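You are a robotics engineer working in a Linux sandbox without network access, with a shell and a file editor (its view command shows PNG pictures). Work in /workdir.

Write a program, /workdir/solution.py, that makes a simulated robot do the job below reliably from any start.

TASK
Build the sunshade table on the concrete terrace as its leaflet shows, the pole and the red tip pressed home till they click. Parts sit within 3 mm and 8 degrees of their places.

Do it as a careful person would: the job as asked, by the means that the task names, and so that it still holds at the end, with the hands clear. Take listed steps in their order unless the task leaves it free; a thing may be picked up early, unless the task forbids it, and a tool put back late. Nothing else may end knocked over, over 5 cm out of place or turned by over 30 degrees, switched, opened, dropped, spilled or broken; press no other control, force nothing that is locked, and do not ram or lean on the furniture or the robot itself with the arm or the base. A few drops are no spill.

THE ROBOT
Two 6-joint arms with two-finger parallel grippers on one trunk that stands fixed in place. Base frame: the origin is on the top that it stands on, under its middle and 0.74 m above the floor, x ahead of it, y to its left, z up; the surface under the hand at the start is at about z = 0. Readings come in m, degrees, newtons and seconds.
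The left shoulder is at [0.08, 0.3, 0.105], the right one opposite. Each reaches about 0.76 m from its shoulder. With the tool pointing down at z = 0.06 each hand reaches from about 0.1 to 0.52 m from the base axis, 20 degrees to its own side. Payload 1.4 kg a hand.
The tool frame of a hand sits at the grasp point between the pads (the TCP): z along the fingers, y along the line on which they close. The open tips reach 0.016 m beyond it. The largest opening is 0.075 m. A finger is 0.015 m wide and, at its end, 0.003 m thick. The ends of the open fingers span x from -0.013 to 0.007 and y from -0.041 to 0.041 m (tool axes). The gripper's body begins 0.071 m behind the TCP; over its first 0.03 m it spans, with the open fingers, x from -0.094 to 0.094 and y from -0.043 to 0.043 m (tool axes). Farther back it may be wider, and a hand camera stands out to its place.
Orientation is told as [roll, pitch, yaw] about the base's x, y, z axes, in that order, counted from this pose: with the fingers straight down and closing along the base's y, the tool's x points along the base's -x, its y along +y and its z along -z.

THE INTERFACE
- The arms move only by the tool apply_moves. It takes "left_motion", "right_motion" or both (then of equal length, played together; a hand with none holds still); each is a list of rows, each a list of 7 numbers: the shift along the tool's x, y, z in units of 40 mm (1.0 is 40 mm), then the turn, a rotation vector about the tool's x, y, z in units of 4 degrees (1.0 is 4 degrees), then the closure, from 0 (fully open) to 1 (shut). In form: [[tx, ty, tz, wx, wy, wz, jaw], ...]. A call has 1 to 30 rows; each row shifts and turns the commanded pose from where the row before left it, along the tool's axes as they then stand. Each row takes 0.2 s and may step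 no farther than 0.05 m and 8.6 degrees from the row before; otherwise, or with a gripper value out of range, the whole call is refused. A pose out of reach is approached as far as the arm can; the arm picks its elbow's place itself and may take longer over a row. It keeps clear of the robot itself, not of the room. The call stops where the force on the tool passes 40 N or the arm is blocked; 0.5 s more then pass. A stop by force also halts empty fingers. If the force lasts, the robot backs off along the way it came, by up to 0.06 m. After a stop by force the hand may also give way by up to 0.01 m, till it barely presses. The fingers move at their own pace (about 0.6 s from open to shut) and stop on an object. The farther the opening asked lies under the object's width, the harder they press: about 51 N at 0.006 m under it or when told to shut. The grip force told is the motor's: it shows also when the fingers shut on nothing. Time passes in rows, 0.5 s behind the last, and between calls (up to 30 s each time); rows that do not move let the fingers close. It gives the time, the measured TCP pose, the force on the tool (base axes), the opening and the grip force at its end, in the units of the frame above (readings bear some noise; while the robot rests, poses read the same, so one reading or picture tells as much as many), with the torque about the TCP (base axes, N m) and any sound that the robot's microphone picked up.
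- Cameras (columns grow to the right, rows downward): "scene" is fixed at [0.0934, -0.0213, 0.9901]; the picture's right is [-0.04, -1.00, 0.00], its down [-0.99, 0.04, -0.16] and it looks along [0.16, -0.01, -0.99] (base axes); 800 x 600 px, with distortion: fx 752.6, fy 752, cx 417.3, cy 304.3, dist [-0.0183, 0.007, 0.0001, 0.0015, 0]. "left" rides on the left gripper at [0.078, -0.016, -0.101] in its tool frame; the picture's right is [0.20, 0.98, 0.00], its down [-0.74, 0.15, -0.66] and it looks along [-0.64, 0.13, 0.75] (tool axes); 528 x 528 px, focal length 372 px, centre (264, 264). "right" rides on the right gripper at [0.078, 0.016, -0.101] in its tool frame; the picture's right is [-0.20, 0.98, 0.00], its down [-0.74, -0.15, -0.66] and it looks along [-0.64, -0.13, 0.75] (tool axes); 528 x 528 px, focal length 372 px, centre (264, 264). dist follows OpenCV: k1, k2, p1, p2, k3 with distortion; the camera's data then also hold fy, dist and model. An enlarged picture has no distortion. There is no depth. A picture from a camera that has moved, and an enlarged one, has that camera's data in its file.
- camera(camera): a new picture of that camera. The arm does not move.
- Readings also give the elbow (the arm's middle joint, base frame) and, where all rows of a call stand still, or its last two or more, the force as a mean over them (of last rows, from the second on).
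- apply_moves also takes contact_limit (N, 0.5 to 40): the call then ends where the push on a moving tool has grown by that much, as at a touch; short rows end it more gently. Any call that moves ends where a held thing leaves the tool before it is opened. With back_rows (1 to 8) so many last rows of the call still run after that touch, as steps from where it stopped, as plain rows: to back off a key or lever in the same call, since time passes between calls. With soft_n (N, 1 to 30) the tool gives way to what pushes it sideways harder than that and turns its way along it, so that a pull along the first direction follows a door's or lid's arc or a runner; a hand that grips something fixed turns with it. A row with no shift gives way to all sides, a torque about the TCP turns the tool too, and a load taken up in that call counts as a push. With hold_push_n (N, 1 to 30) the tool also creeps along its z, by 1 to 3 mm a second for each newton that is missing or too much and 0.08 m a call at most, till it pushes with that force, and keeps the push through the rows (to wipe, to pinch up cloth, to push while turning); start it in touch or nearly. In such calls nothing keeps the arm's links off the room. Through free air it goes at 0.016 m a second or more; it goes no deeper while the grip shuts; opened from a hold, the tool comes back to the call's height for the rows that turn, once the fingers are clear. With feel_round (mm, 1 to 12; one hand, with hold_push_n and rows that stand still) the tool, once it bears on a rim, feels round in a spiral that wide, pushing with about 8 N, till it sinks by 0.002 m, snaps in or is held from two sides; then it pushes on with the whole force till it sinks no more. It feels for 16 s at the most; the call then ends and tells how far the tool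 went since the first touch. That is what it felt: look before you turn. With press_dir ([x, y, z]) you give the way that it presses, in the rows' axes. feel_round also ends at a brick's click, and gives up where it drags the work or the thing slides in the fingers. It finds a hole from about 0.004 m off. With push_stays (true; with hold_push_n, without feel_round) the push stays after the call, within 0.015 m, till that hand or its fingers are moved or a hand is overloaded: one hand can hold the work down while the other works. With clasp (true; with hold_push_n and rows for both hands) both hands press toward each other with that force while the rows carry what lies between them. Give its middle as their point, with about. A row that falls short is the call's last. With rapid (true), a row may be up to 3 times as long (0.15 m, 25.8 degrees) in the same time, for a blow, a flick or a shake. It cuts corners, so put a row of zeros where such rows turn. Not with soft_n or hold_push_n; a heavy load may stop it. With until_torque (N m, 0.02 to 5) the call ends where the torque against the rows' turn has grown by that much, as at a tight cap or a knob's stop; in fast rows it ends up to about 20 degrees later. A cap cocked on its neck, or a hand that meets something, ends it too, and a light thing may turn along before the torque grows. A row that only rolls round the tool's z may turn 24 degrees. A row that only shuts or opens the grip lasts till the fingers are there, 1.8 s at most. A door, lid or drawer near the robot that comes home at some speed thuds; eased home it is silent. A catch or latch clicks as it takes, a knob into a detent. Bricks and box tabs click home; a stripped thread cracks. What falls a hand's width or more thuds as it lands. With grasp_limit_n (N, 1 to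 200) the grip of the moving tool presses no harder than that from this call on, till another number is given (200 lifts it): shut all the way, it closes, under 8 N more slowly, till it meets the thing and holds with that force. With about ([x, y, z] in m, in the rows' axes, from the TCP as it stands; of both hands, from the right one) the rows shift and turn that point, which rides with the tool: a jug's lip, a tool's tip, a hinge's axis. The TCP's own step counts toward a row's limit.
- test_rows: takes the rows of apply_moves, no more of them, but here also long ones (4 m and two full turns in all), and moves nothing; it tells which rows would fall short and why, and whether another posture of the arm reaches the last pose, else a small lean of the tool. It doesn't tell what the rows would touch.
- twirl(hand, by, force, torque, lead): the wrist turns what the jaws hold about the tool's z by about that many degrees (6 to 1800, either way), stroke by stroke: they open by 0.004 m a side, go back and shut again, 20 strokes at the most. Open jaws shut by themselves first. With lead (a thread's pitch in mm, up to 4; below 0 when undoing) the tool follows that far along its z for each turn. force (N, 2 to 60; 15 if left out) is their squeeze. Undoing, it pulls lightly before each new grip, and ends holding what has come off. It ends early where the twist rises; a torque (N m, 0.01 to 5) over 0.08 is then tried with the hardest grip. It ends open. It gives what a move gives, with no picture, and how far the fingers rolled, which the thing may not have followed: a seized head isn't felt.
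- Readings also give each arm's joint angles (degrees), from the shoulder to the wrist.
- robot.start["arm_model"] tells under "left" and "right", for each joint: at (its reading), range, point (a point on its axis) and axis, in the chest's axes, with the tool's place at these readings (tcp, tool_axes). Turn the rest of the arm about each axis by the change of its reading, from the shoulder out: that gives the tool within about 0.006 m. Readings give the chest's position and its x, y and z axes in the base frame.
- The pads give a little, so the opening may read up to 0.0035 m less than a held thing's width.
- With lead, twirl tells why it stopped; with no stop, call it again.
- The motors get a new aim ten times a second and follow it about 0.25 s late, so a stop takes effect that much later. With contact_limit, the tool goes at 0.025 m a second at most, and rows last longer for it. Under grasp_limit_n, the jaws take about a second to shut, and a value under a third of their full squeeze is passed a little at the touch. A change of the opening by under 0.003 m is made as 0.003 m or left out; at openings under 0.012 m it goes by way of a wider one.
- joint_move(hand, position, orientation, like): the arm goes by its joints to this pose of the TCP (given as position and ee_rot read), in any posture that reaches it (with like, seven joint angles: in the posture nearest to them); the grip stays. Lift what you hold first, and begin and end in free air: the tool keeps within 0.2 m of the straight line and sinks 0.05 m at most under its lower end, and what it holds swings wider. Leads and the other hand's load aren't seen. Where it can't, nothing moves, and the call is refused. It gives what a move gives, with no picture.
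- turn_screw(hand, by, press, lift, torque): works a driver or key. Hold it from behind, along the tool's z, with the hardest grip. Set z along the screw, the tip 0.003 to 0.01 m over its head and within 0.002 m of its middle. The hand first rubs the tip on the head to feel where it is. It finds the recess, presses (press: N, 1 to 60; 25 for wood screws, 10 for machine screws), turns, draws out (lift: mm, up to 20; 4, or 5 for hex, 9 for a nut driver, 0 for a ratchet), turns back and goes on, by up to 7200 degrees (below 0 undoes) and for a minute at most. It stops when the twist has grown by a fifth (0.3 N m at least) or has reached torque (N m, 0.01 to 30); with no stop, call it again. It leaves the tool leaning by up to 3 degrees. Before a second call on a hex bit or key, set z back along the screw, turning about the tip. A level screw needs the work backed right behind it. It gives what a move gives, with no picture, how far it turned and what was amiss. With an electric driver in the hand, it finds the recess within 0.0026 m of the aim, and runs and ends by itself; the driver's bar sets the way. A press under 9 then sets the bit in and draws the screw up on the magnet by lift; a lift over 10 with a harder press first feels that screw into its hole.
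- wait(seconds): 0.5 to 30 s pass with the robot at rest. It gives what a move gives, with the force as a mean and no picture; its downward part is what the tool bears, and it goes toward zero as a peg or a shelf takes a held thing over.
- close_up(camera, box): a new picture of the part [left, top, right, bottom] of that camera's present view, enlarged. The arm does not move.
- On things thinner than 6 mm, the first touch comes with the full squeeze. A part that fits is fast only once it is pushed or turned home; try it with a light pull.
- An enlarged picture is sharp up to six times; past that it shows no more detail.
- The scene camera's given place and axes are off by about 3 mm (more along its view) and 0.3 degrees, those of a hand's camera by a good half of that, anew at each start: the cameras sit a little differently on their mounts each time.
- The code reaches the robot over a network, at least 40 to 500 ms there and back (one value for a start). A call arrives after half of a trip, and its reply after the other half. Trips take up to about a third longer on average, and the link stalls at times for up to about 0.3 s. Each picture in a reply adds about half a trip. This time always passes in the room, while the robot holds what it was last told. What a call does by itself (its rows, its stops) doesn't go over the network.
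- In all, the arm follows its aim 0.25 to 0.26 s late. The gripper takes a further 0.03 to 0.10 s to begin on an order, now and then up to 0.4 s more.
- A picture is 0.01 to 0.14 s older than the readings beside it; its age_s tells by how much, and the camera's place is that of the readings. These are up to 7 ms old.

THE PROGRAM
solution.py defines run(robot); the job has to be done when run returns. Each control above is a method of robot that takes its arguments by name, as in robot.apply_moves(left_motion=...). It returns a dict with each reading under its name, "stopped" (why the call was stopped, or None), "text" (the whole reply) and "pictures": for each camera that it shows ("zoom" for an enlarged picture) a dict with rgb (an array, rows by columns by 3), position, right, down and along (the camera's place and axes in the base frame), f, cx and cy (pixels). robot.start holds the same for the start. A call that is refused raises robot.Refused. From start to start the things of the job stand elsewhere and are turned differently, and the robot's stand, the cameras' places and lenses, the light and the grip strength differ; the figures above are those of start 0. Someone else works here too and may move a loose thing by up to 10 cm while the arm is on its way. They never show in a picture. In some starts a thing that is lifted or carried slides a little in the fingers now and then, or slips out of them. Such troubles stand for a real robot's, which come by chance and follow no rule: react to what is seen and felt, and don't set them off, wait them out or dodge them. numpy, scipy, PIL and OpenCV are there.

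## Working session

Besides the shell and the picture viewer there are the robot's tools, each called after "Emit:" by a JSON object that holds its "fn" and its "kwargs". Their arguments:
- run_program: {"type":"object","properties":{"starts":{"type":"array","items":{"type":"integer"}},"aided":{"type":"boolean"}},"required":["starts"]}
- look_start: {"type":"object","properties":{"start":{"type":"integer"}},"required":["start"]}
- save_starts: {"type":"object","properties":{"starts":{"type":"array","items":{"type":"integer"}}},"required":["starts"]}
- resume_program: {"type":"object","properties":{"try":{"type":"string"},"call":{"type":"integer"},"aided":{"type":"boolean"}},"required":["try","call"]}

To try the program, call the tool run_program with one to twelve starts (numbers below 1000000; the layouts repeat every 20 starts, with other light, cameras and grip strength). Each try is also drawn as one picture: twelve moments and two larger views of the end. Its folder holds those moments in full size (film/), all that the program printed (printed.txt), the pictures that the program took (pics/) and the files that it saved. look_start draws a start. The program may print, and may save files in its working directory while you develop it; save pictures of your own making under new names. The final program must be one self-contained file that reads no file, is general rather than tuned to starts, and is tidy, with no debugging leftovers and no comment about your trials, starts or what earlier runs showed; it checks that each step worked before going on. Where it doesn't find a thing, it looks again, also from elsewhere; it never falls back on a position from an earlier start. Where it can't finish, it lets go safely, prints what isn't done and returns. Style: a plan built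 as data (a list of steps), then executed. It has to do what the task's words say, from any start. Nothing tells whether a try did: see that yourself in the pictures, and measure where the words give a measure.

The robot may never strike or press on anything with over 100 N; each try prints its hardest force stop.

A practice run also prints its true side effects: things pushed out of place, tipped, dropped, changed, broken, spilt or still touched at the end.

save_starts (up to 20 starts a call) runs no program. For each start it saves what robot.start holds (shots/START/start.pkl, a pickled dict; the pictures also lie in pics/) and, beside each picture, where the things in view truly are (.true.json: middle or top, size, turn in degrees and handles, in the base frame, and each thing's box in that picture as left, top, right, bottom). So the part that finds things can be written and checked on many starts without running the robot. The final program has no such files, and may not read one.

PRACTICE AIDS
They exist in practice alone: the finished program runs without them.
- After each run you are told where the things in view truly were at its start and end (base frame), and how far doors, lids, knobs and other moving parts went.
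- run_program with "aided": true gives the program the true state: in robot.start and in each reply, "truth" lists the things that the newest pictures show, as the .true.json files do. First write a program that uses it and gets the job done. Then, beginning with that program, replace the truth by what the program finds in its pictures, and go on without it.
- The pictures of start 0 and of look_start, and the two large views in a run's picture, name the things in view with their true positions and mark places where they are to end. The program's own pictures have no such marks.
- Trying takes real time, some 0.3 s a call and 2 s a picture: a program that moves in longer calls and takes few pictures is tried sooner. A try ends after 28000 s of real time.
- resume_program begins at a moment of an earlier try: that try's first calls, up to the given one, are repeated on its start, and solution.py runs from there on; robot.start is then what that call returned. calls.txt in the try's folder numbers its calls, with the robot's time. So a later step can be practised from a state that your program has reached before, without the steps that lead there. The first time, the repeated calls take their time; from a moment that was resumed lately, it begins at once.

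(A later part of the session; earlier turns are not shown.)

```bash
cd /workdir && ls && ls src dev | head -120 && wc -l src/* && diff -r src src_032 | head -400
```

```text
build.py
dev
pics
runs
shots
solution.py
src
src_023
src_025
src_027
src_032
start0
view
dev:
__pycache__
an2.py
drop.py
drop2.py
e18.py
e19.py
ed.py
en.py
endview.py
exp1.py
exp2.py
exp3.py
exp4.py
exp5.py
final_a.py
final_b.py
hooks.py
jump.py
jumps.py
kin.py
lib.py
lib_old.py
lint.py
lu.py
mv.py
plot.py
poses.pkl
probe_body.py
replay.py
resume.json
resume.py
resume_list.py
scene.pkl
sheet.py
show.py
snapshot.py
t1.py
t10.py
t11.py
t12.py
t12b.py
t13.py
t14.py
t15.py
t16.py
t17.py
t18.py
t19.py
t2.py
t20.py
t21.py
t22.py
t23.py
t24.py
t25.py
t26.py
t27.py
t28.py
t29.py
t3.py
t30.py
t31.py
t32.py
t33.py
t34.py
t35.py
t36.py
t37.py
t38.py
t39.py
t4.py
t40.py
t41.py
t42.py
t43.py
t44.py
t45.py
t46.py
t47.py
t48.py
t49.py
t5.py
t50.py
t6.py
t7.py
t8.py
tr.py
turn.py
vis.py
yw.py

src:
00_head.py
10_math.py
20_shapes.py
25_kit.py
30_vision.py
40_chain.py
42_arm.py
50_room.py
60_setup.py
65_find.py
70_grasp.py
75_sight.py
80_build.py
    24 src/00_head.py
    80 src/10_math.py
   138 src/20_shapes.py
   170 src/25_kit.py
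   234 src/30_vision.py
    73 src/40_chain.py
   265 src/42_arm.py
   113 src/50_room.py
   192 src/60_setup.py
   238 src/65_find.py
   225 src/70_grasp.py
   279 src/75_sight.py
   288 src/80_build.py
  2319 total
diff -r src/00_head.py src_032/00_head.py
9d8
< from copy import copy
diff -r src/20_shapes.py src_032/20_shapes.py
48c48
<     colours are (name, from, to) bands of height.  With star, it is open below, with that polygon as its rim.
---
>     colours are (name, from, to) bands of height.  With star, it has that polygon as its lowest rim.
60,62d59
<         spacing = max(3 * MM, self.radius / 6)
<         nodes = np.vstack([segment((*a, 0), (*b, 0), spacing)[:, :2]
<                            for a, b in zip(self.border[:-1], self.border[1:])])
66c63,65
<             nodes = nodes[nodes[:, 0].argmax() - 1:]
---
>         spacing = max(3 * MM, self.radius / 6)
>         nodes = np.vstack([segment((*a, 0), (*b, 0), spacing)[:, :2]
>                            for a, b in zip(self.border[:-1], self.border[1:])])
diff -r src/25_kit.py src_032/25_kit.py
100,101c100
<         self.kind, self.seat, self.last_foot = kind, None, np.zeros(3)
<         self.colour, self.clicked, self.propped = kind.shape.colours[-1][0], False, False
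---
>         self.kind, self.seat, self.clicked, self.last_foot = kind, None, False, np.zeros(3)
129,130c128
<             count = period // (4 if self.size > 0.09 else 10) | 1  # odd, so that no two are half a turn apart
<             turns = np.arange(count) * period / count * DEG
---
>             turns = np.arange(0, period, 4 if self.size > 0.09 else 10) * DEG
140c138
<     def rockings(self, pivot, tilts, ways=8, first=0.0):
---
>     def rockings(self, pivot, tilts, ways=8):
142c140
<         tilt, way = combine(np.array(tilts) * DEG, first + np.arange(ways) * 2 * np.pi / ways)
---
>         tilt, way = combine(np.array(tilts) * DEG, np.arange(ways) * 2 * np.pi / ways)
146,151d143
< 
<     def leanings(self, eye, tilts):
<         """Its rockings about its middle, toward and away from an eye among others; a canopy's are also turned."""
<         frames = self.rockings(self.middle, tilts, first=heading(carry(inverse(self.pose), eye[None])[0]))
<         most = len(tilts) // 2 * self.kind.pointed
<         return (frames[:, None] @ spin(np.arange(-most, most + 1) * tilts[0] * DEG)).reshape(-1, 4, 4)
diff -r src/30_vision.py src_032/30_vision.py
76,81d75
<     def weighted(self, colour, weights):
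<         """The same view with a colour counting more or less from pixel to pixel."""
<         twin = copy(self)
<         twin.maps = {**self.maps, colour: self.likeness(colour) * weights}
<         return twin
< 
134,137d127
< 
< 
< def plane_lattice(view, step, reach):
<     return lattice(step, (reach, reach, 0), view.pose[:3, :3])
diff -r src/65_find.py src_032/65_find.py
5,18c5,8
< # Ever finer searches for a part that leans: its tilts in degrees, the step and the reach of its shifts in mm.
< LEANS = ((8, 16, 24, 32), 2, 18), ((4, 8), 1, 6), ((2, 4), 0.6, 3), ((1, 2), 0.6, 3)
< 
< 
< def at_level(view, part, frame, level):
<     """A part's pose, shifted along the line of sight till its lowest point is at a level, or at each of many."""
<     ray = view.eye - carry(frame, part.shape.height / 2 * EZ[None])[0]
<     return pose(place=np.multiply.outer(level - part.lowest(frame), ray / ray[2])) @ frame
< 
< 
< def belied(view, part, blockers):
<     """Whether a whole view shows a part's place, and the part not there."""
<     edges, colours, seen = support([view], part, blockers)
<     return seen > 30 and (colours < 0.3 or edges + colours < 0.8)
---
> def at_level(view, part, frames, level):
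>     """A part's poses, shifted along the line of sight till their lowest points are at a level."""
>     ray = view.eye - part.middle
>     return pose(place=np.multiply.outer(level - part.lowest(frames), ray / ray[2])) @ frames
42,48d31
<     def telling(self, view, part):
<         """The pixels at which a part's colour would tell of it: not on known parts, and wood only on the board."""
<         free = ~view.covered([other for other in self.room.parts if other is not part and other.pose is not None])
<         if part.colour == 'wood':
<             free &= view.covered([self.bench.board]) & ~view.covered([self.bench.stand])
<         return free
< 
50,51c33,38
<         """The pixels round which a view has most of a part's colour."""
<         likeness = view.likeness(part.colour) * self.telling(view, part)
---
>         """The pixels round which a view has most of a part's colour, leaving out what is known."""
>         colour = part.shape.colours[-1][0]
>         known = [thing for thing in self.room.things() if thing is not part and thing in self.room.parts]
>         likeness = view.likeness(colour) * ~view.covered(known)
>         if colour == 'wood':
>             likeness *= view.covered([self.bench.board]) & ~view.covered([self.bench.stand])
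76,91d62
<     def by_colour(self, view, part):
<         """Scored poses of a part at the blots of its colour."""
<         reach = 6 * MM + 0.3 * part.shape.radius
<         shifts = lattice(reach / 6, (reach, reach, 0))
<         return [search([view], [part], self.poses_at(view, part, pixel), shifts, self.others(part))[0]
<                 for pixel in self.blots(view, part)]
< 
<     def by_outline(self, view, part):
<         """Scored poses of a part: the best on each tile of the table."""
<         view, found = view.weighted(part.colour, np.where(self.telling(view, part), 1, 0.6)), []
<         coarse, fine = lattice(3 * MM, (0.082, 0.082, 0)), lattice(0.8 * MM, (3 * MM, 3 * MM, 0))
<         for tile in shift(*combine((0.17, 0.33, 0.49), np.arange(-0.4, 0.41, 0.16), BOARD.high[2])):
<             frames = [frame for _, frame in search([view], [part], tile @ part.resting(), coarse, [])[:5]]
<             found.append(search([view], [part], frames, fine, self.others(part))[0])
<         return found
< 
94,110c65,76
<         for method in [self.by_colour] * (part.kind is not POLE) + [self.by_outline] * (part.colour == 'wood'):
<             yield from (frame for _, frame in sorted(method(view, part), key=lambda entry: -entry[0])[:4])
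< 
<     def sunk(self, part, frames, bearers=()):
<         """How deep a part at some poses would reach into the board, the pole's stand, the terrace or other things."""
<         skin, slabs = carry(frames, part.shape.skin), (self.bench.board, self.bench.stand, self.bench.terrace)
<         return np.max([-thing.gap(skin, 0, limit=0) - 1 * MM for thing in (*slabs, *bearers)], 0).clip(0)
< 
<     def bearers(self, part):
<         """The parts that another may well lie on."""
<         return [other for other in self.room.parts if other is not part and other.pose is not None
<                 and (other.seat is not None or other.kind is TABLE_TOP)]
< 
<     def bedded(self, view, part, frame):
<         """A part's pose, shifted along the line of sight to the lowest place at which there is room for it."""
<         frames = at_level(view, part, frame, np.arange(-1, 70) * MM)
<         return frames[1 + self.sunk(part, frames[:-1], self.bearers(part)).argmin()]
---
>         reach = 6 * MM + 0.3 * part.shape.radius
>         near, far = lattice(reach / 6, (reach, reach, 0)), lattice(3 * MM, (0.082, 0.082, 0))
>         tiles = shift(*combine((0.17, 0.33, 0.49), np.arange(-0.4, 0.41, 0.16), BOARD.high[2]))
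>         by_colour = [search([view], [part], self.poses_at(view, part, pixel), near, self.others(part))[0]
>                      for pixel in self.blots(view, part) if part.kind is not POLE]
>         by_outline = [search([view], [part], tile @ part.resting(), far, [])[0] for tile in tiles if part.kind.holder]
>         return [frame for found in (by_colour, by_outline) for _, frame in sorted(found, key=lambda e: -e[0])[:4]]
> 
>     def sunk(self, part, frame):
>         """How deep a part at a pose would reach into the board, the pole's stand or the terrace."""
>         skin, slabs = carry(frame[None], part.shape.skin), (self.bench.board, self.bench.stand, self.bench.terrace)
>         return max(0, *(-slab.gap(skin, 0)[0] - 1 * MM for slab in slabs))
138c104
<         """Tilts or raises a part that doesn't look as if it lay flat on the ground, if that fits better."""
---
>         """Tilts a part that doesn't look as if it lay flat, if that fits better; its low end may be on the board."""
140,141c106
<             edges, colours, _ = support([view], part, self.room.blockers())
<             return edges - self.sunk(part, part.pose, self.bearers(part)) / (8 * MM), colours
---
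>             return support([view], part, self.room.blockers())[0] - self.sunk(part, part.pose) / (8 * MM)
143,155c108,111
<         flat, (flat_merit, colours) = part.pose, merit()
<         if flat_merit > 0.75 or colours < 0.5:
<             return
<         for tilts, step, reach in LEANS:
<             found = search([view], [part], part.leanings(view.eye, tilts), plane_lattice(view, step * MM, reach * MM),
<                            [arm.body() for arm in self.room.arms])
<             found = [(score, self.bedded(view, part, frame)) for score, frame in found[:8]]
<             part.pose = max(found, key=lambda entry: entry[0] - entry[1][2, 3] / (300 * MM))[1]
<         fit([view], [part], part.leeway((2, 2, 0.5), 1), self.room.blockers())
<         log('  propped %.2f for %.2f' % (merit()[0], flat_merit), 'tilt %.1f level %.0f' % (np.arccos(np.clip(part.pose[2, 2], -1, 1)) / DEG, part.lowest() / MM))  #D
<         if merit()[0] > np.clip(0.72, flat_merit + 0.08, flat_merit + 0.3):
<             part.propped = True
<         else:
---
>         flat, flat_merit = part.pose, merit()
>         fits = [(max(flat_merit + 0.08, 0.72), flat)]
>         levels = [part.lowest()] + [BOARD.high[2]] * int(part.lowest() > DECK / 2)
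>         for level in levels if flat_merit < 0.75 else ():
156a113,119
>             for tilts, step, reach in ((8, 16, 24, 32), 1.8, 17), ((4, 8), 1, 6), ((2, 4), 0.6, 3), ((1, 2), 0.6, 3):
>                 frames = at_level(view, part, part.rockings(part.middle, tilts), level)
>                 part.pose = self.likeliest(view, part, frames, step * MM, reach * MM)
>             fit([view], [part], part.leeway((2, 2, 0.5), 1), self.room.blockers())
>             log('  propped %.2f for %.2f' % (merit(), flat_merit), 'tilt %.1f level %.0f' % (np.arccos(np.clip(part.pose[2, 2], -1, 1)) / DEG, level / MM))  #D
>             fits.append((merit() - level / (150 * MM) * (len(levels) > 1), part.pose))
>         part.pose = max(fits, key=lambda entry: entry[0])[1]
160c123
<         part.pose, part.propped = guess, False
---
>         part.pose = guess
199,201c162,166
<                 if part.pose is not None and belied(view, part, self.room.blockers()):
<                     log('gone', part.name, '%.2f %.2f %d' % support([view], part, self.room.blockers()))  #D
<                     part.lose()
---
>                 if part.pose is not None:
>                     edges, colours, seen = support([view], part, self.room.blockers())
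>                     if seen > 30 and (colours < 0.3 or edges + colours < 0.8):
>                         log('gone', part.name, '%.2f %.2f %d' % (edges, colours, seen))  #D
>                         part.lose()
diff -r src/75_sight.py src_032/75_sight.py
8a9,12
> def plane_lattice(view, step, reach):
>     return lattice(step, (reach, reach, 0), view.pose[:3, :3])
> 
> 
35,74c39,47
<         view, guess = arm.look(part.middle, part.size + 45 * MM), part.pose
<         fits = []
<         for doubtful in [False] * (not part.propped) + [True]:
<             part.pose = guess
<             if doubtful:
<                 self.triangulate(view, part)
<             centre = pose(place=part.middle)
<             swings = np.arange(-12, 13, 3) * DEG if part.pose[2, 2] < 0.7 or part.kind.pointed else np.zeros(1)
<             self.finder.refine(view, part, centre @ spin(swings) @ inverse(centre) @ part.pose, 10 * MM)
<             if abs(part.lowest() - self.bench.ground(part.middle)) < 2.5 * MM:
<                 self.finder.prop_up(view, part)
<             snap('before ' + part.name, [view], [part], self.room.blockers(), (part.middle, 0.5 * part.size + 0.015))  #D
<             log('  relook', (part.middle - centre[:3, 3]) / MM)  #D
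<             fits.append((self.finder.borne_out([view], part, 0.45), part.pose))
<             if fits[-1][0] > 0.7:
<                 break
<         merit, part.pose = max(fits, key=lambda entry: entry[0])
<         return merit > 0
< 
<     def triangulate(self, view, part):
<         """Finds a part's height and tilt from a hand's view and the last scene picture, if they agree on it."""
<         scene, view, guess, things = self.bench.scene, copy(view), part.pose, self.room.things()
<         ray = unit(scene.eye - part.middle)
<         aside = unit(np.cross(ray, [1, 0, 0]))
<         for (tilts, step, _), depth in zip(LEANS, (40, 10, 4)):
<             across = lattice(step * MM, (3 * MM, 3 * MM, 0), np.c_[aside, np.cross(ray, aside), ray])
<             along = lattice(step * MM, (4 * MM, 4 * MM, depth * MM), np.c_[aside, np.cross(ray, aside), ray])
<             found = [(score, *search([view], [part], [frame], along, [])[0])
<                      for score, frame in search([scene], [part], part.leanings(scene.eye, tilts), across, [])[:20]]
<             part.pose = max(found, key=lambda entry: entry[0] + entry[1])[2]
<         fit([scene, view], [part], [play([part, view], pose(place=part.middle), 3, 0), *part.leeway(3, 2)], [part])
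<         agreed = support([view], part, self.room.blockers())[0] > 0.6 and not belied(scene, part, things)
<         skin = carry(part.pose, part.shape.skin)
<         lies = abs(min(thing.gap(skin, 0) for thing in things if thing is not part)) < 5 * MM
<         log('  triangulated', (part.pose - guess)[:3, 3] / MM, 'tilt %.1f' % (np.arccos(np.clip(part.pose[2, 2], -1, 1)) / DEG), '%.2f %.2f' % (support([view], part, self.room.blockers())[0], support([scene], part, things)[0]), lies)  #D
<         if not (agreed and lies):
<             part.pose = guess
<         elif norm(carry(part.pose - guess, np.outer([0, part.shape.height], EZ))).max() > 12 * MM:
<             part.propped = True
<             raise Trouble('the %s lies otherwise than it seemed' % part.name)
---
>         view = arm.look(part.middle, part.size + 45 * MM)
>         centre = pose(place=part.middle)
>         swings = np.arange(-12, 13, 3) * DEG if part.pose[2, 2] < 0.7 or part.kind.pointed else np.zeros(1)
>         self.finder.refine(view, part, centre @ spin(swings) @ inverse(centre) @ part.pose, 10 * MM)
>         if abs(part.lowest() - self.bench.ground(part.middle)) < 2.5 * MM:
>             self.finder.prop_up(view, part)
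>         snap('before ' + part.name, [view], [part], self.room.blockers(), (part.middle, 0.5 * part.size + 0.015))  #D
>         log('  relook', (part.middle - centre[:3, 3]) / MM)  #D
>         return self.finder.borne_out([view], part, 0.45)
246c219
<         if off[2, 3] > (step.mouth - step.seat[1] - 1.5) * MM or norm(off[:2, 3]) > 2.5 * MM:
---
>         if off[2, 3] > (step.mouth - step.seat[1] - 2) * MM or norm(off[:2, 3]) > 2.5 * MM:
diff -r src/80_build.py src_032/80_build.py
130,132c130,131
<         strength = min(1, PRESS_LEVER / leverage(arm, arm.q))
<         if step.press and (step.on_pole or strength == 1):
<             self.press(arm, strength * step.press)
---
>         if step.press and leverage(arm, arm.q) < PRESS_LEVER:
>             self.press(arm, step.press)
```

```bash
cd /workdir && cp dev/final_b.py solution.py && cat src/65_find.py
```

```text
# ---------------------------------------------------------------- finding the parts

# Ever finer searches for a part that leans: its tilts in degrees, the step and the reach of its shifts in mm.
LEANS = ((8, 16, 24, 32), 2, 18), ((4, 8), 1, 6), ((2, 4), 0.6, 3), ((1, 2), 0.6, 3)


def at_level(view, part, frame, level):
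    """A part's pose, shifted along the line of sight till its lowest point is at a level, or at each of many."""
    ray = view.eye - carry(frame, part.shape.height / 2 * EZ[None])[0]
    return pose(place=np.multiply.outer(level - part.lowest(frame), ray / ray[2])) @ frame


def belied(view, part, blockers):
    """Whether a whole view shows a part's place, and the part not there."""
    edges, colours, seen = support([view], part, blockers)
    return seen > 30 and (colours < 0.3 or edges + colours < 0.8)


class Finder:
    """Keeps the parts' poses up to date."""

    def __init__(self, bench):
        self.bench, self.room, self.ransacked = bench, bench.room, False

    def others(self, part):
        return [thing for thing in self.room.blockers() if thing is not part]

    def loose(self):
        """The parts that lie about, the largest first."""
        held = [arm.held for arm in self.room.arms]
        parts = [part for part in self.room.parts if part.seat is None and part not in held]
        return sorted(parts, key=lambda part: -part.shape.radius)

    def borne_out(self, views, part, least, colour=0.25):
        """The share of a part's edges that show; 0 if it is too small, or if little more and little colour show."""
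        edges, colours, seen = support(views, part, self.room.blockers())
        log('  support', part.name, '%.2f %.2f %d' % (edges, colours, seen))  #D
        return edges * (seen > 15 and edges > least and edges + colours > least + colour)

    def telling(self, view, part):
        """The pixels at which a part's colour would tell of it: not on known parts, and wood only on the board."""
        free = ~view.covered([other for other in self.room.parts if other is not part and other.pose is not None])
        if part.colour == 'wood':
            free &= view.covered([self.bench.board]) & ~view.covered([self.bench.stand])
        return free

    def blots(self, view, part):
        """The pixels round which a view has most of a part's colour."""
        likeness = view.likeness(part.colour) * self.telling(view, part)
        blockers = [b for b in self.room.blockers() if b not in self.room.parts and b is not self.bench.terrace]
        ray = view.eye - view.on_level(view.centre, 0)
        size = part.shape.radius * view.focal / norm(ray) * np.sqrt(unit(ray)[2])
        heat, blots = cv2.GaussianBlur(likeness, (0, 0), 0.6 * size), []
        for _ in range(40):
            _, peak, _, pixel = cv2.minMaxLoc(heat)
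            if peak < 0.15 or len(blots) == 4:
                break
            cv2.circle(heat, pixel, int(2 * size), 0, -1)
            point = view.on_level(np.array(pixel), 15 * MM)[None]
            if CLUTTER.distance(point)[0] < 0.15 and view.shows(point, blockers)[0]:
                blots.append(np.array(pixel))
        return blots

    def poses_at(self, view, part, pixel):
        """A part's poses at rest that have the middle of its colour at a pixel."""
        found = []
        for frame in part.resting():
            centre = carry(frame, part.shape.colours[-1][1]).mean(0)
            levels = [self.bench.ground(view.on_level(pixel, centre[2] + z)) for z in (0, BOARD.high[2], DECK)]
            found += [pose(place=view.on_level(pixel, centre[2] + z) - centre) @ frame
                      for z in {*levels[:2], max(levels)}]
        return found

    def by_colour(self, view, part):
        """Scored poses of a part at the blots of its colour."""
        reach = 6 * MM + 0.3 * part.shape.radius
        shifts = lattice(reach / 6, (reach, reach, 0))
        return [search([view], [part], self.poses_at(view, part, pixel), shifts, self.others(part))[0]
                for pixel in self.blots(view, part)]

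    def by_outline(self, view, part):
        """Scored poses of a part: the best on each tile of the table."""
        view, found = view.weighted(part.colour, np.where(self.telling(view, part), 1, 0.6)), []
        coarse, fine = lattice(3 * MM, (0.082, 0.082, 0)), lattice(0.8 * MM, (3 * MM, 3 * MM, 0))
        for tile in shift(*combine((0.17, 0.33, 0.49), np.arange(-0.4, 0.41, 0.16), BOARD.high[2])):
            frames = [frame for _, frame in search([view], [part], tile @ part.resting(), coarse, [])[:5]]
            found.append(search([view], [part], frames, fine, self.others(part))[0])
        return found

    def guesses(self, view, part):
        """The likeliest poses of a part that lies about in a whole view: by colour, and if it is wooden by outline."""
        for method in [self.by_colour] * (part.kind is not POLE) + [self.by_outline] * (part.colour == 'wood'):
            yield from (frame for _, frame in sorted(method(view, part), key=lambda entry: -entry[0])[:4])

    def sunk(self, part, frames, bearers=()):
        """How deep a part at some poses would reach into the board, the pole's stand, the terrace or other things."""
        skin, slabs = carry(frames, part.shape.skin), (self.bench.board, self.bench.stand, self.bench.terrace)
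        return np.max([-thing.gap(skin, 0, limit=0) - 1 * MM for thing in (*slabs, *bearers)], 0).clip(0)

    def bearers(self, part):
        """The parts that another may well lie on."""
        return [other for other in self.room.parts if other is not part and other.pose is not None
                and (other.seat is not None or other.kind is TABLE_TOP)]

    def bedded(self, view, part, frame):
        """A part's pose, shifted along the line of sight to the lowest place at which there is room for it."""
        frames = at_level(view, part, frame, np.arange(-1, 70) * MM)
        return frames[1 + self.sunk(part, frames[:-1], self.bearers(part)).argmin()]

    def swallowed(self, part):
        """Whether a part's pose has it within a larger one that lies about, so that it must be a mistake."""
        axis = carry(part.pose, np.outer(np.linspace(0, part.shape.height, 9), EZ))
        return any((other.gap(axis[:, None], 0) < 0).mean() > 0.3 for other in self.loose()
                   if other.pose is not None and other.shape.radius > part.shape.radius)

    def likeliest(self, view, part, frames, step, reach):
        """Of some poses with level shifts, the one that best matches a view and is neither sunk nor aloft."""
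        def likelihood(entry):
            score, frame = entry
            middle = carry(frame, part.shape.height / 2 * EZ[None])[0]
            aloft = max(0, part.lowest(frame) - self.bench.ground(middle))
            return score - (self.sunk(part, frame) + 0.1 * aloft + 0.02 * middle[2]) / (12 * MM)

        found = search([view], [part], frames, lattice(step, (reach, reach, 0)), self.others(part))
        return max(found, key=likelihood)[1]

    def refine(self, view, part, frames, reach):
        """Fits a part that lies about to a close view, starting from the best of some poses."""
        part.pose = self.likeliest(view, part, frames, 1 * MM, reach)
        if part.kind.pointed:
            frames, shifts = part.rockings(part.pose[:3, 3], (3.5, 7)), lattice(0.6 * MM, (3 * MM,) * 3)
            part.pose = search([view], [part], frames, shifts, self.others(part))[0][1]
        fit([view], [part], part.leeway((3, 3, 1), 2), self.room.blockers())

    def prop_up(self, view, part):
        """Tilts or raises a part that doesn't look as if it lay flat on the ground, if that fits better."""
        def merit():
            edges, colours, _ = support([view], part, self.room.blockers())
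            return edges - self.sunk(part, part.pose, self.bearers(part)) / (8 * MM), colours

        flat, (flat_merit, colours) = part.pose, merit()
        if flat_merit > 0.75 or colours < 0.5:
            return
        for tilts, step, reach in LEANS:
            found = search([view], [part], part.leanings(view.eye, tilts), plane_lattice(view, step * MM, reach * MM),
                           [arm.body() for arm in self.room.arms])
            found = [(score, self.bedded(view, part, frame)) for score, frame in found[:8]]
            part.pose = max(found, key=lambda entry: entry[0] - entry[1][2, 3] / (300 * MM))[1]
        fit([view], [part], part.leeway((2, 2, 0.5), 1), self.room.blockers())
        log('  propped %.2f for %.2f' % (merit()[0], flat_merit), 'tilt %.1f level %.0f' % (np.arccos(np.clip(part.pose[2, 2], -1, 1)) / DEG, part.lowest() / MM))  #D
        if merit()[0] > np.clip(0.72, flat_merit + 0.08, flat_merit + 0.3):
            part.propped = True
        else:
            part.pose = flat

    def examine(self, camera, part, guess, on_holder=False):
        """Fits the part to an enlarged picture round a guess; gives the fit's merit, 0 if it is not there."""
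        part.pose, part.propped = guess, False
        view = camera.look(part.middle, part.size + 40 * MM)
        if on_holder:
            leans = np.arange(0.7, 6.5, 0.7) if part.kind is POLE else ()
            self.refine(view, part, part.rockings(guess[:3, 3] + 7 * MM * EZ, leans, 36), 1 * MM)
        else:
            pixel = view.pixels(carry(guess, part.shape.colours[-1][1]).mean(0))
            self.refine(view, part, self.poses_at(view, part, pixel), 10 * MM)
            part.pose = at_level(view, part, part.pose, max(part.lowest(), 0))
            self.prop_up(view, part)
        snap('find ' + part.name, [view], [part], self.room.blockers(), (part.middle, 0.5 * part.size + 0.015))  #D
        in_sight = view.shows(carry(part.pose, part.shape.skin), self.others(part)).mean()
        plausible = in_sight > 0.4 and (on_holder or self.sunk(part, part.pose) < 4 * MM and not self.swallowed(part))
        least = 0.7 if part.kind.holder and not on_holder else 0.55  # the wooden parts look much like the table
        return self.borne_out([view], part, least, 0.5) * in_sight * plausible

    def seek(self, camera, view, part):
        """Looks for a part on its holder, if it has one, and then all over a whole view."""
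        if part.kind.holder:
            home = self.bench.held_by_board(part.kind)
            if view.shows(carry(home, part.shape.skin), self.others(part)).mean() < 0.4:
                return
            if self.examine(camera, part, home, on_holder=True):
                return
        part.pose, found = None, [(0, None)]
        for guess in self.guesses(view, part):
            found.append((self.examine(camera, part, guess), part.pose))
            if found[-1][0] > 0.68:
                break
        part.pose = max(found, key=lambda entry: entry[0])[1]
        if part.kind is POLE and part.pose is not None:  # its ends look alike, but it topples away from its foot
            part.pose = min(part.ends(part.pose), key=lambda end: norm(end[:3, 3] - part.last_foot))

    def sweep(self, camera):
        """Looks with one camera for the parts that are missing, and drops those that have gone."""
        view = camera.look()
        if camera is self.bench:
            self.bench.follow_terrace()
            for part in self.loose():
                if part.pose is not None and belied(view, part, self.room.blockers()):
                    log('gone', part.name, '%.2f %.2f %d' % support([view], part, self.room.blockers()))  #D
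                    part.lose()
        for part in self.loose():
            if part.pose is not None and self.swallowed(part):
                log('swallowed', part.name)  #D
                part.lose()
            if part.pose is None:
                self.seek(camera, view, part)
                compare(self.bench, part)  #D

    def survey(self, kind):
        """Brings all poses up to date, looking again from elsewhere for what is missing; gives the parts of a kind."""
        bench = self.bench

        def found():
            return [part for part in self.loose() if part.kind is kind and part.pose is not None]

        def content():
            return all(part.pose is not None for part in self.loose()) or self.ransacked and found()

        for choice in range(3):
            bench.rest(choice=choice)
            self.sweep(bench)
            if content():
                return found()
        for y, x in zip(*combine((0.3, -0.3, 0.1, -0.1, 0.48, -0.48), (0.22, 0.45))):
            arm, spot = bench.arms[int(y < 0)], np.array([x, y, 0])
            bench.rest(self.room.other(arm))
            q, cameras = self.room.outlooks(arm, spot, (0.28, 0.4), 30 * MM)
            if len(q):
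                self.room.travel(arm, q[unit(cameras[:, :3, 3] - spot)[:, 2].argmax()])
                self.sweep(arm)
            if content():
                break
        self.ransacked = True
        bench.rest()
        if not found():
            raise Trouble('the %s is nowhere to be seen' % kind.name)
        return found()
```

```bash
cd /workdir && cat src/75_sight.py
```

```text
# ---------------------------------------------------------------- looking closely

# Ever larger slips in the fingers: step of the swing in degrees, spans of the slide in mm, and how unlikely it is.
SLIPS = (0, (4, 1, 0), 0), (1.5, (6, 1, 0), 0.1), (4, (12, 1, 9), 0.13), (9, (18, 1, 18), 0.16)


def swung(frame, pads, step):
    """A held part's pose, swung between the pads by up to eight steps either way."""
    return pads @ pose(about(1, np.unique(np.arange(-8, 9) * step))) @ inverse(pads) @ frame


def upright(off):
    """Whether a pose in a seat's frame stands on the seat's axis."""
    return norm(off[:2, 3]) < 2.5 * MM and norm(off[:2, 2]) < 6 * DEG


def misturn(off, kind):
    return abs(wrap(heading(off[:, 0]), kind.period * DEG)) if kind.pointed else 0.0


def seated(off, kind):
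    return upright(off) and abs(off[2, 3]) < 2.5 * MM and misturn(off, kind) < 5.5 * DEG


class Gauge:
    """Measures parts with the hands' cameras: in the fingers, and against their seats."""

    def __init__(self, bench, finder):
        self.bench, self.room, self.finder = bench, bench.room, finder

    def before_grip(self, arm, part):
        """Fits a part that lies under the open hand; tells whether it is still about where it was."""
        view, guess = arm.look(part.middle, part.size + 45 * MM), part.pose
        fits = []
        for doubtful in [False] * (not part.propped) + [True]:
            part.pose = guess
            if doubtful:
                self.triangulate(view, part)
            centre = pose(place=part.middle)
            swings = np.arange(-12, 13, 3) * DEG if part.pose[2, 2] < 0.7 or part.kind.pointed else np.zeros(1)
            self.finder.refine(view, part, centre @ spin(swings) @ inverse(centre) @ part.pose, 10 * MM)
            if abs(part.lowest() - self.bench.ground(part.middle)) < 2.5 * MM:
                self.finder.prop_up(view, part)
            snap('before ' + part.name, [view], [part], self.room.blockers(), (part.middle, 0.5 * part.size + 0.015))  #D
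            log('  relook', (part.middle - centre[:3, 3]) / MM)  #D
            fits.append((self.finder.borne_out([view], part, 0.45), part.pose))
            if fits[-1][0] > 0.7:
                break
        merit, part.pose = max(fits, key=lambda entry: entry[0])
        return merit > 0

    def triangulate(self, view, part):
        """Finds a part's height and tilt from a hand's view and the last scene picture, if they agree on it."""
        scene, view, guess, things = self.bench.scene, copy(view), part.pose, self.room.things()
        ray = unit(scene.eye - part.middle)
        aside = unit(np.cross(ray, [1, 0, 0]))
        for (tilts, step, _), depth in zip(LEANS, (40, 10, 4)):
            across = lattice(step * MM, (3 * MM, 3 * MM, 0), np.c_[aside, np.cross(ray, aside), ray])
            along = lattice(step * MM, (4 * MM, 4 * MM, depth * MM), np.c_[aside, np.cross(ray, aside), ray])
            found = [(score, *search([view], [part], [frame], along, [])[0])
                     for score, frame in search([scene], [part], part.leanings(scene.eye, tilts), across, [])[:20]]
            part.pose = max(found, key=lambda entry: entry[0] + entry[1])[2]
        fit([scene, view], [part], [play([part, view], pose(place=part.middle), 3, 0), *part.leeway(3, 2)], [part])
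        agreed = support([view], part, self.room.blockers())[0] > 0.6 and not belied(scene, part, things)
        skin = carry(part.pose, part.shape.skin)
        lies = abs(min(thing.gap(skin, 0) for thing in things if thing is not part)) < 5 * MM
        log('  triangulated', (part.pose - guess)[:3, 3] / MM, 'tilt %.1f' % (np.arccos(np.clip(part.pose[2, 2], -1, 1)) / DEG), '%.2f %.2f' % (support([view], part, self.room.blockers())[0], support([scene], part, things)[0]), lies)  #D
        if not (agreed and lies):
            part.pose = guess
        elif norm(carry(part.pose - guess, np.outer([0, part.shape.height], EZ))).max() > 12 * MM:
            part.propped = True
            raise Trouble('the %s lies otherwise than it seemed' % part.name)

    def in_fingers(self, arm):
        """Fits the held part in its hand's picture with the least slip that explains it, and gives that view."""
        part, fits = arm.held, []
        view, blockers = arm.look(part.middle, part.size + 50 * MM), self.finder.others(part)
        pads, expected = arm.tool @ PADS, part.pose
        before = arm.in_hand  #D
        aside = unit(np.cross(pads[:3, 1], pads[:3, 3] - view.eye))
        axes = np.c_[aside, pads[:3, 1], np.cross(aside, pads[:3, 1])]
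        for swing, spans, handicap in SLIPS:
            shifts = lattice(1 * MM, np.array(spans) * MM, axes)
            part.pose = search([view], [part], swung(expected, pads, swing * DEG), shifts, blockers)[0][1]
            plays = [play([part], pads, (2, 1, 2), (1, 0.4 + swing, 1)), *part.leeway(0, 0)]
            fit([view], [part], plays, self.room.blockers())
            slide = norm((inverse(pads) @ part.pose @ inverse(expected) @ pads)[:3, 3])
            deeper = self.finder.sunk(part, part.pose) - self.finder.sunk(part, expected)
            doubt = min(max(slide - 6 * MM, 0) / (100 * MM) + max(deeper, 0) / (8 * MM), 0.25)
            fits.append((self.finder.borne_out([view], part, 0.45) - handicap - doubt, part.pose))
            if fits[-1][0] > 0.72:
                break
        merit, part.pose = max(fits, key=lambda entry: entry[0])
        snap('held ' + part.name, [view], [part], self.room.blockers(), (part.middle, 0.5 * part.size + 0.015))  #D
        if merit <= 0:
            part.pose = expected
            raise Trouble('the %s is not seen in the fingers' % part.name)
        arm.hold(part)
        d = inverse(PADS) @ arm.in_hand @ inverse(before) @ PADS  #D
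        log('  in hand', d[:3, 3] / MM, turn_of(d[:3, :3]) / DEG, 'width %.1f' % (arm.width / MM))  #D
        return view

    def landmarks(self, step):
        """What a step's part is lined up with: the terrace and its stools, or the pole and what sits high on it."""
        if not step.on_pole:
            return [self.bench.terrace, *self.bench.built()]
        return [part for part in self.bench.built() if part.seat[2, 3] + part.shape.height > POLE_TOP - 50 * MM]

    def register(self, view, marks, riders=(), reach=9 * MM):
        """Shifts a view, and things that ride with its camera, till it shows landmarks in their places."""
        blockers = [thing for thing in self.room.blockers() if thing not in marks]
        if sum(len(view.outline(mark, blockers + marks)[0]) for mark in marks) < 30:
            return False
        shifts = plane_lattice(view, 0.6 * MM, reach)
        found = search([view], marks, [marks[0].pose], shifts, blockers, (reach / (20 * MM)) ** 2)[0][1]
        for item in view, *riders:
            item.pose = marks[0].pose @ inverse(found) @ item.pose
        return True

    def outlooks(self, arm, point, subjects, partner=None):
        """Postures in which the arm's camera sees things round a point from the side: angles, bearings, merits."""
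        q, cameras = self.room.outlooks(arm, point, (0.18, 0.45), 20 * MM, partner)
        rays = cameras[:, :3, 3] - point
        rise = unit(rays)[:, 2]
        merit = np.clip(1.25 - 1.3 * abs(rise - (0.2 if point[2] > 0.1 else 0.45)), 0, 1) * (1.2 - norm(rays))
        for thing in subjects:
            marks = carry(thing.pose, thing.shape.fixed_edges[:, :3] if thing.name in SURFACES else thing.shape.skin)
            marks = marks[np.argsort(norm(marks - point))[:max(100, len(marks) // 3)]]
            marks = marks[::1 + len(marks) // 25]
            blockers = [b for b in self.room.things() if b is not thing and b.gap(point[None, None], 0, limit=1) < 0.2]
            for i in np.flatnonzero(merit > 0.3):
                hidden = [b.hides(cameras[i, :3, 3], marks) for b in blockers + [self.room.other(arm).body()]]
                merit[i] *= np.sqrt(1 - np.any(hidden, 0).mean())
        return q, heading(rays), merit * (merit > 0.3)

    def line_up(self, arm, step, path):
        """Measures the held part against its seat from two sides; path is what the arm will pass through."""
        part, helper, marks = arm.held, self.room.other(arm), self.landmarks(step)
        landmark = marks[0]
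        mouth = (self.bench.terrace.pose @ shift(0, step.seat[0] * MM, POLE_TOP if step.on_pole else DECK))[:3, 3]
        centre, span = mouth + 15 * MM * EZ, max(2 * part.shape.radius + 40 * MM, 90 * MM if step.on_pole else 130 * MM)
        own = self.in_fingers(arm)
        views, good = [own], []
        if self.register(own, marks, [part], 4.5 * MM):
            arm.trust(own)
        q, bearings, merit = self.outlooks(helper, mouth, [part, landmark], path)
        for least_sine in 0.62, 0.54, 0.46, 0.1:
            taken = [heading(view.eye - mouth) for view in good or views[:self.shows(own, landmark)]]
            if not merit.any():
                break
            sides = abs(np.sin(bearings[:, None] - (np.array(taken) if taken else bearings))) * (1 if taken else merit)
            best = np.argmax(merit * (0.05 + np.minimum(sides.max(1), 0.9)))
            self.room.travel(helper, q[best])
            merit = merit * np.where(abs(wrap(bearings - bearings[best])) < 8 * DEG, 0.5, 1)
            view = helper.look(centre, span)
            self.register(view, marks)
            if self.reconcile(arm, [*views, view], marks, pose(place=mouth)):
                views.append(view)
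                helper.trust(view)
            good = [view for view in views if self.shows(view, landmark) and self.shows(view, part)]
            ways = np.array([heading(view.eye - mouth) for view in good])
            snap('line ' + part.name, views, [part, *marks], self.room.blockers(), (centre, span / 2))  #D
            log('  line up', (part.pose[:3, 3] - mouth) / MM, 'tilt', part.pose[:2, 2] / DEG, 'drift', (carry(arm.drift, mouth[None])[0] - mouth) / MM, 'ways', ways / DEG, [[round(100 * support([v], t, self.room.blockers())[0]) for t in (part, landmark)] for v in views])  #D
            if len(good) > 1 and abs(np.sin(ways[:, None] - ways)).max() > least_sine:
                return
        raise Trouble('the %s and its seat are not seen from two sides' % part.name)

    def reconcile(self, arm, views, marks, pivot):
        """Fits hand and held part to their own view and the other hand's; tells whether the last shows the part."""
        part, own, items = arm.held, views[0], [arm.held, *views, *marks]

        def adopt(poses):
            for item, frame in zip(items, poses):
                item.pose = frame
            arm.trust(own)
            arm.hold(part)

        before = [item.pose for item in items]
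        outcomes = [(0, before)]
        for frame in self.locate(arm, views[-1]):
            pads = arm.tool @ PADS
            adopt([frame, pose(place=(frame @ inverse(part.pose) @ pads - pads)[:3, 3]) @ own.pose])
            self.register(own, [part, *marks], reach=6 * MM)
            plays = [play([part], arm.tool @ PADS, 1, 1.5), play([own, part], pivot, 3, 0.4)]
            plays += [play([view], pivot, 2, 0.3) for view in views[1:]]
            plays += [loose for mark in marks[1:] for loose in mark.leeway(0.3, 1)]
            fit(views, [part, *marks], plays, self.room.blockers())
            adopt([item.pose for item in items])
            shown = sum(self.shows(view, thing) for view in views for thing in (part, marks[0]))
            outcomes.append((shown * self.shows(views[-1], part), [item.pose for item in items]))
            adopt(before)
        log('  outcomes', [(merit, poses[0][:2, 2] / DEG) for merit, poses in outcomes[1:]])  #D
        shown, poses = max(outcomes, key=lambda outcome: outcome[0])
        adopt(poses)
        return shown > 0

    def locate(self, arm, view):
        """Where the other hand's view has the held part: swung between the pads if that fits better, and not swung."""
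        part = arm.held
        step = 1.5 * MM / part.size
        found = search([view], [part], swung(part.pose, arm.tool @ PADS, step), plane_lattice(view, 0.6 * MM, 10 * MM),
                       self.finder.others(part))
        scores, frames = map(np.array, zip(*found))
        steps = norm(frames[:, :3, 2] - part.pose[:3, 2]) / step
        return frames[list(dict.fromkeys([np.argmax(scores - 0.003 * steps), np.argmin(steps)]))]

    def shows(self, view, thing):
        edges, _, seen = support([view], thing, self.room.blockers())
        return bool(edges > 0.5 and edges * seen > 11)

    def measure(self, arm, part, step, rises):
        """Fits a part near its present pose in one picture; gives its pose in its seat's frame, or None."""
        low = carry(part.pose, np.array([[0, 0, min(part.shape.height / 2, 30 * MM)]]))[0]
        view = arm.look(low, max(2 * part.shape.radius + 40 * MM, 130 * MM))
        marks = [self.bench.terrace, *self.bench.built()]
        self.register(view, self.landmarks(step) if low[2] > 0.09 else marks)
        swings = np.arange(-20, 20, 2.5) * DEG if part.kind.pointed else np.zeros(1)
        aside = unit(np.cross(view.eye - low, EZ))
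        shifts = lattice(0.6 * MM, (4 * MM, 0, rises), np.c_[aside, np.cross(EZ, aside), EZ])
        fits = []
        for tilts, handicap in ((), 0), ((4, 8, 12), 0.1):
            frames = part.rockings(part.pose[:3, 3], tilts) if tilts else part.pose @ spin(swings)
            part.pose = search([view], [part], frames, shifts, self.finder.others(part))[0][1]
            plays = [*part.leeway((0.7, 0.7, 3), 1.5), play([view], pose(place=low), 1.5, 0.3)]
            fit([view], [part, *marks], plays, self.room.blockers())
            fits.append((self.finder.borne_out([view], part, 0.55) - handicap, part.pose))
            if fits[-1][0] > 0.7:
                break
        merit, part.pose = max(fits, key=lambda entry: entry[0])
        snap('measure ' + part.name, [view], [part, *marks], self.room.blockers(), (low, 0.065))  #D
        off = inverse(self.bench.terrace.pose @ seat_of(step)) @ part.pose
        log('  measured', off[:3, 3] / MM, 'tilt', off[:2, 2] / DEG, 'turn %.1f' % (wrap(heading(off[:, 0]), part.kind.period * DEG) / DEG))  #D
        return off if merit > 0 else None

    def check_entry(self, arm, step):
        """Makes sure that the held part has entered its seat: by the other hand's camera, or else by its own."""
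        part = arm.held
        off = self.measure(self.room.other(arm), part, step, 10 * MM)
        part.pose = arm.tool @ arm.in_hand
        if off is None:
            self.in_fingers(arm)
            off = inverse(self.bench.terrace.pose @ seat_of(step)) @ part.pose
            log('  by own camera', off[:3, 3] / MM)  #D
        if off[2, 3] > (step.mouth - step.seat[1] - 1.5) * MM or norm(off[:2, 3]) > 2.5 * MM:
            raise Trouble('the %s has not found its way in' % part.name)

    def turned_canopies(self):
        """The canopies on the pole that the scene camera shows turned out of their places, from below."""
        turned = []
        for step, part in zip(PLAN, self.bench.built()):
            if part.kind.pointed:
                view, expected = self.bench.look(part.middle, part.size), part.pose
                self.finder.refine(view, part, expected @ spin(np.arange(-20, 20, 2) * DEG), 4 * MM)
                off = inverse(self.bench.terrace.pose @ seat_of(step)) @ part.pose
                snap('review ' + part.name, [view], [part], self.room.blockers())  #D
                log('  review', part.name, off[:3, 3] / MM, 'turn %.1f' % (misturn(off, part.kind) / DEG))  #D
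                if self.finder.borne_out([view], part, 0.6) and misturn(off, part.kind) > 6 * DEG:
                    turned.append(part)
                else:
                    part.pose = expected
        return turned

    def inspect(self, part, step):
        """Looks at a part that was let go at its seat, from up to three sides; gives what measure gives."""
        guess, point = part.pose, carry(part.pose, np.array([[0, 0, min(part.shape.height / 2, 30 * MM)]]))[0]
        sides = [(merit, arm, q, bearing) for arm in self.room.arms
                 for q, bearing, merit in zip(*self.outlooks(arm, point, [part]))]
        for _ in range(3):
            sides = [side for side in sides if side[0] and self.room.gap(side[1], side[2][None])[0] > 18 * MM]
            if sides:
                _, arm, q, bearing = max(sides, key=lambda side: side[0] - 0.3 * norm((side[2] - side[1].q) * LEVER))
                self.room.travel(arm, q)
                off = self.measure(arm, part, step, 15 * MM)
                if off is not None:
                    return off
                part.pose, sides = guess, [side for side in sides if abs(wrap(side[3] - bearing)) > 25 * DEG]
        return None
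```

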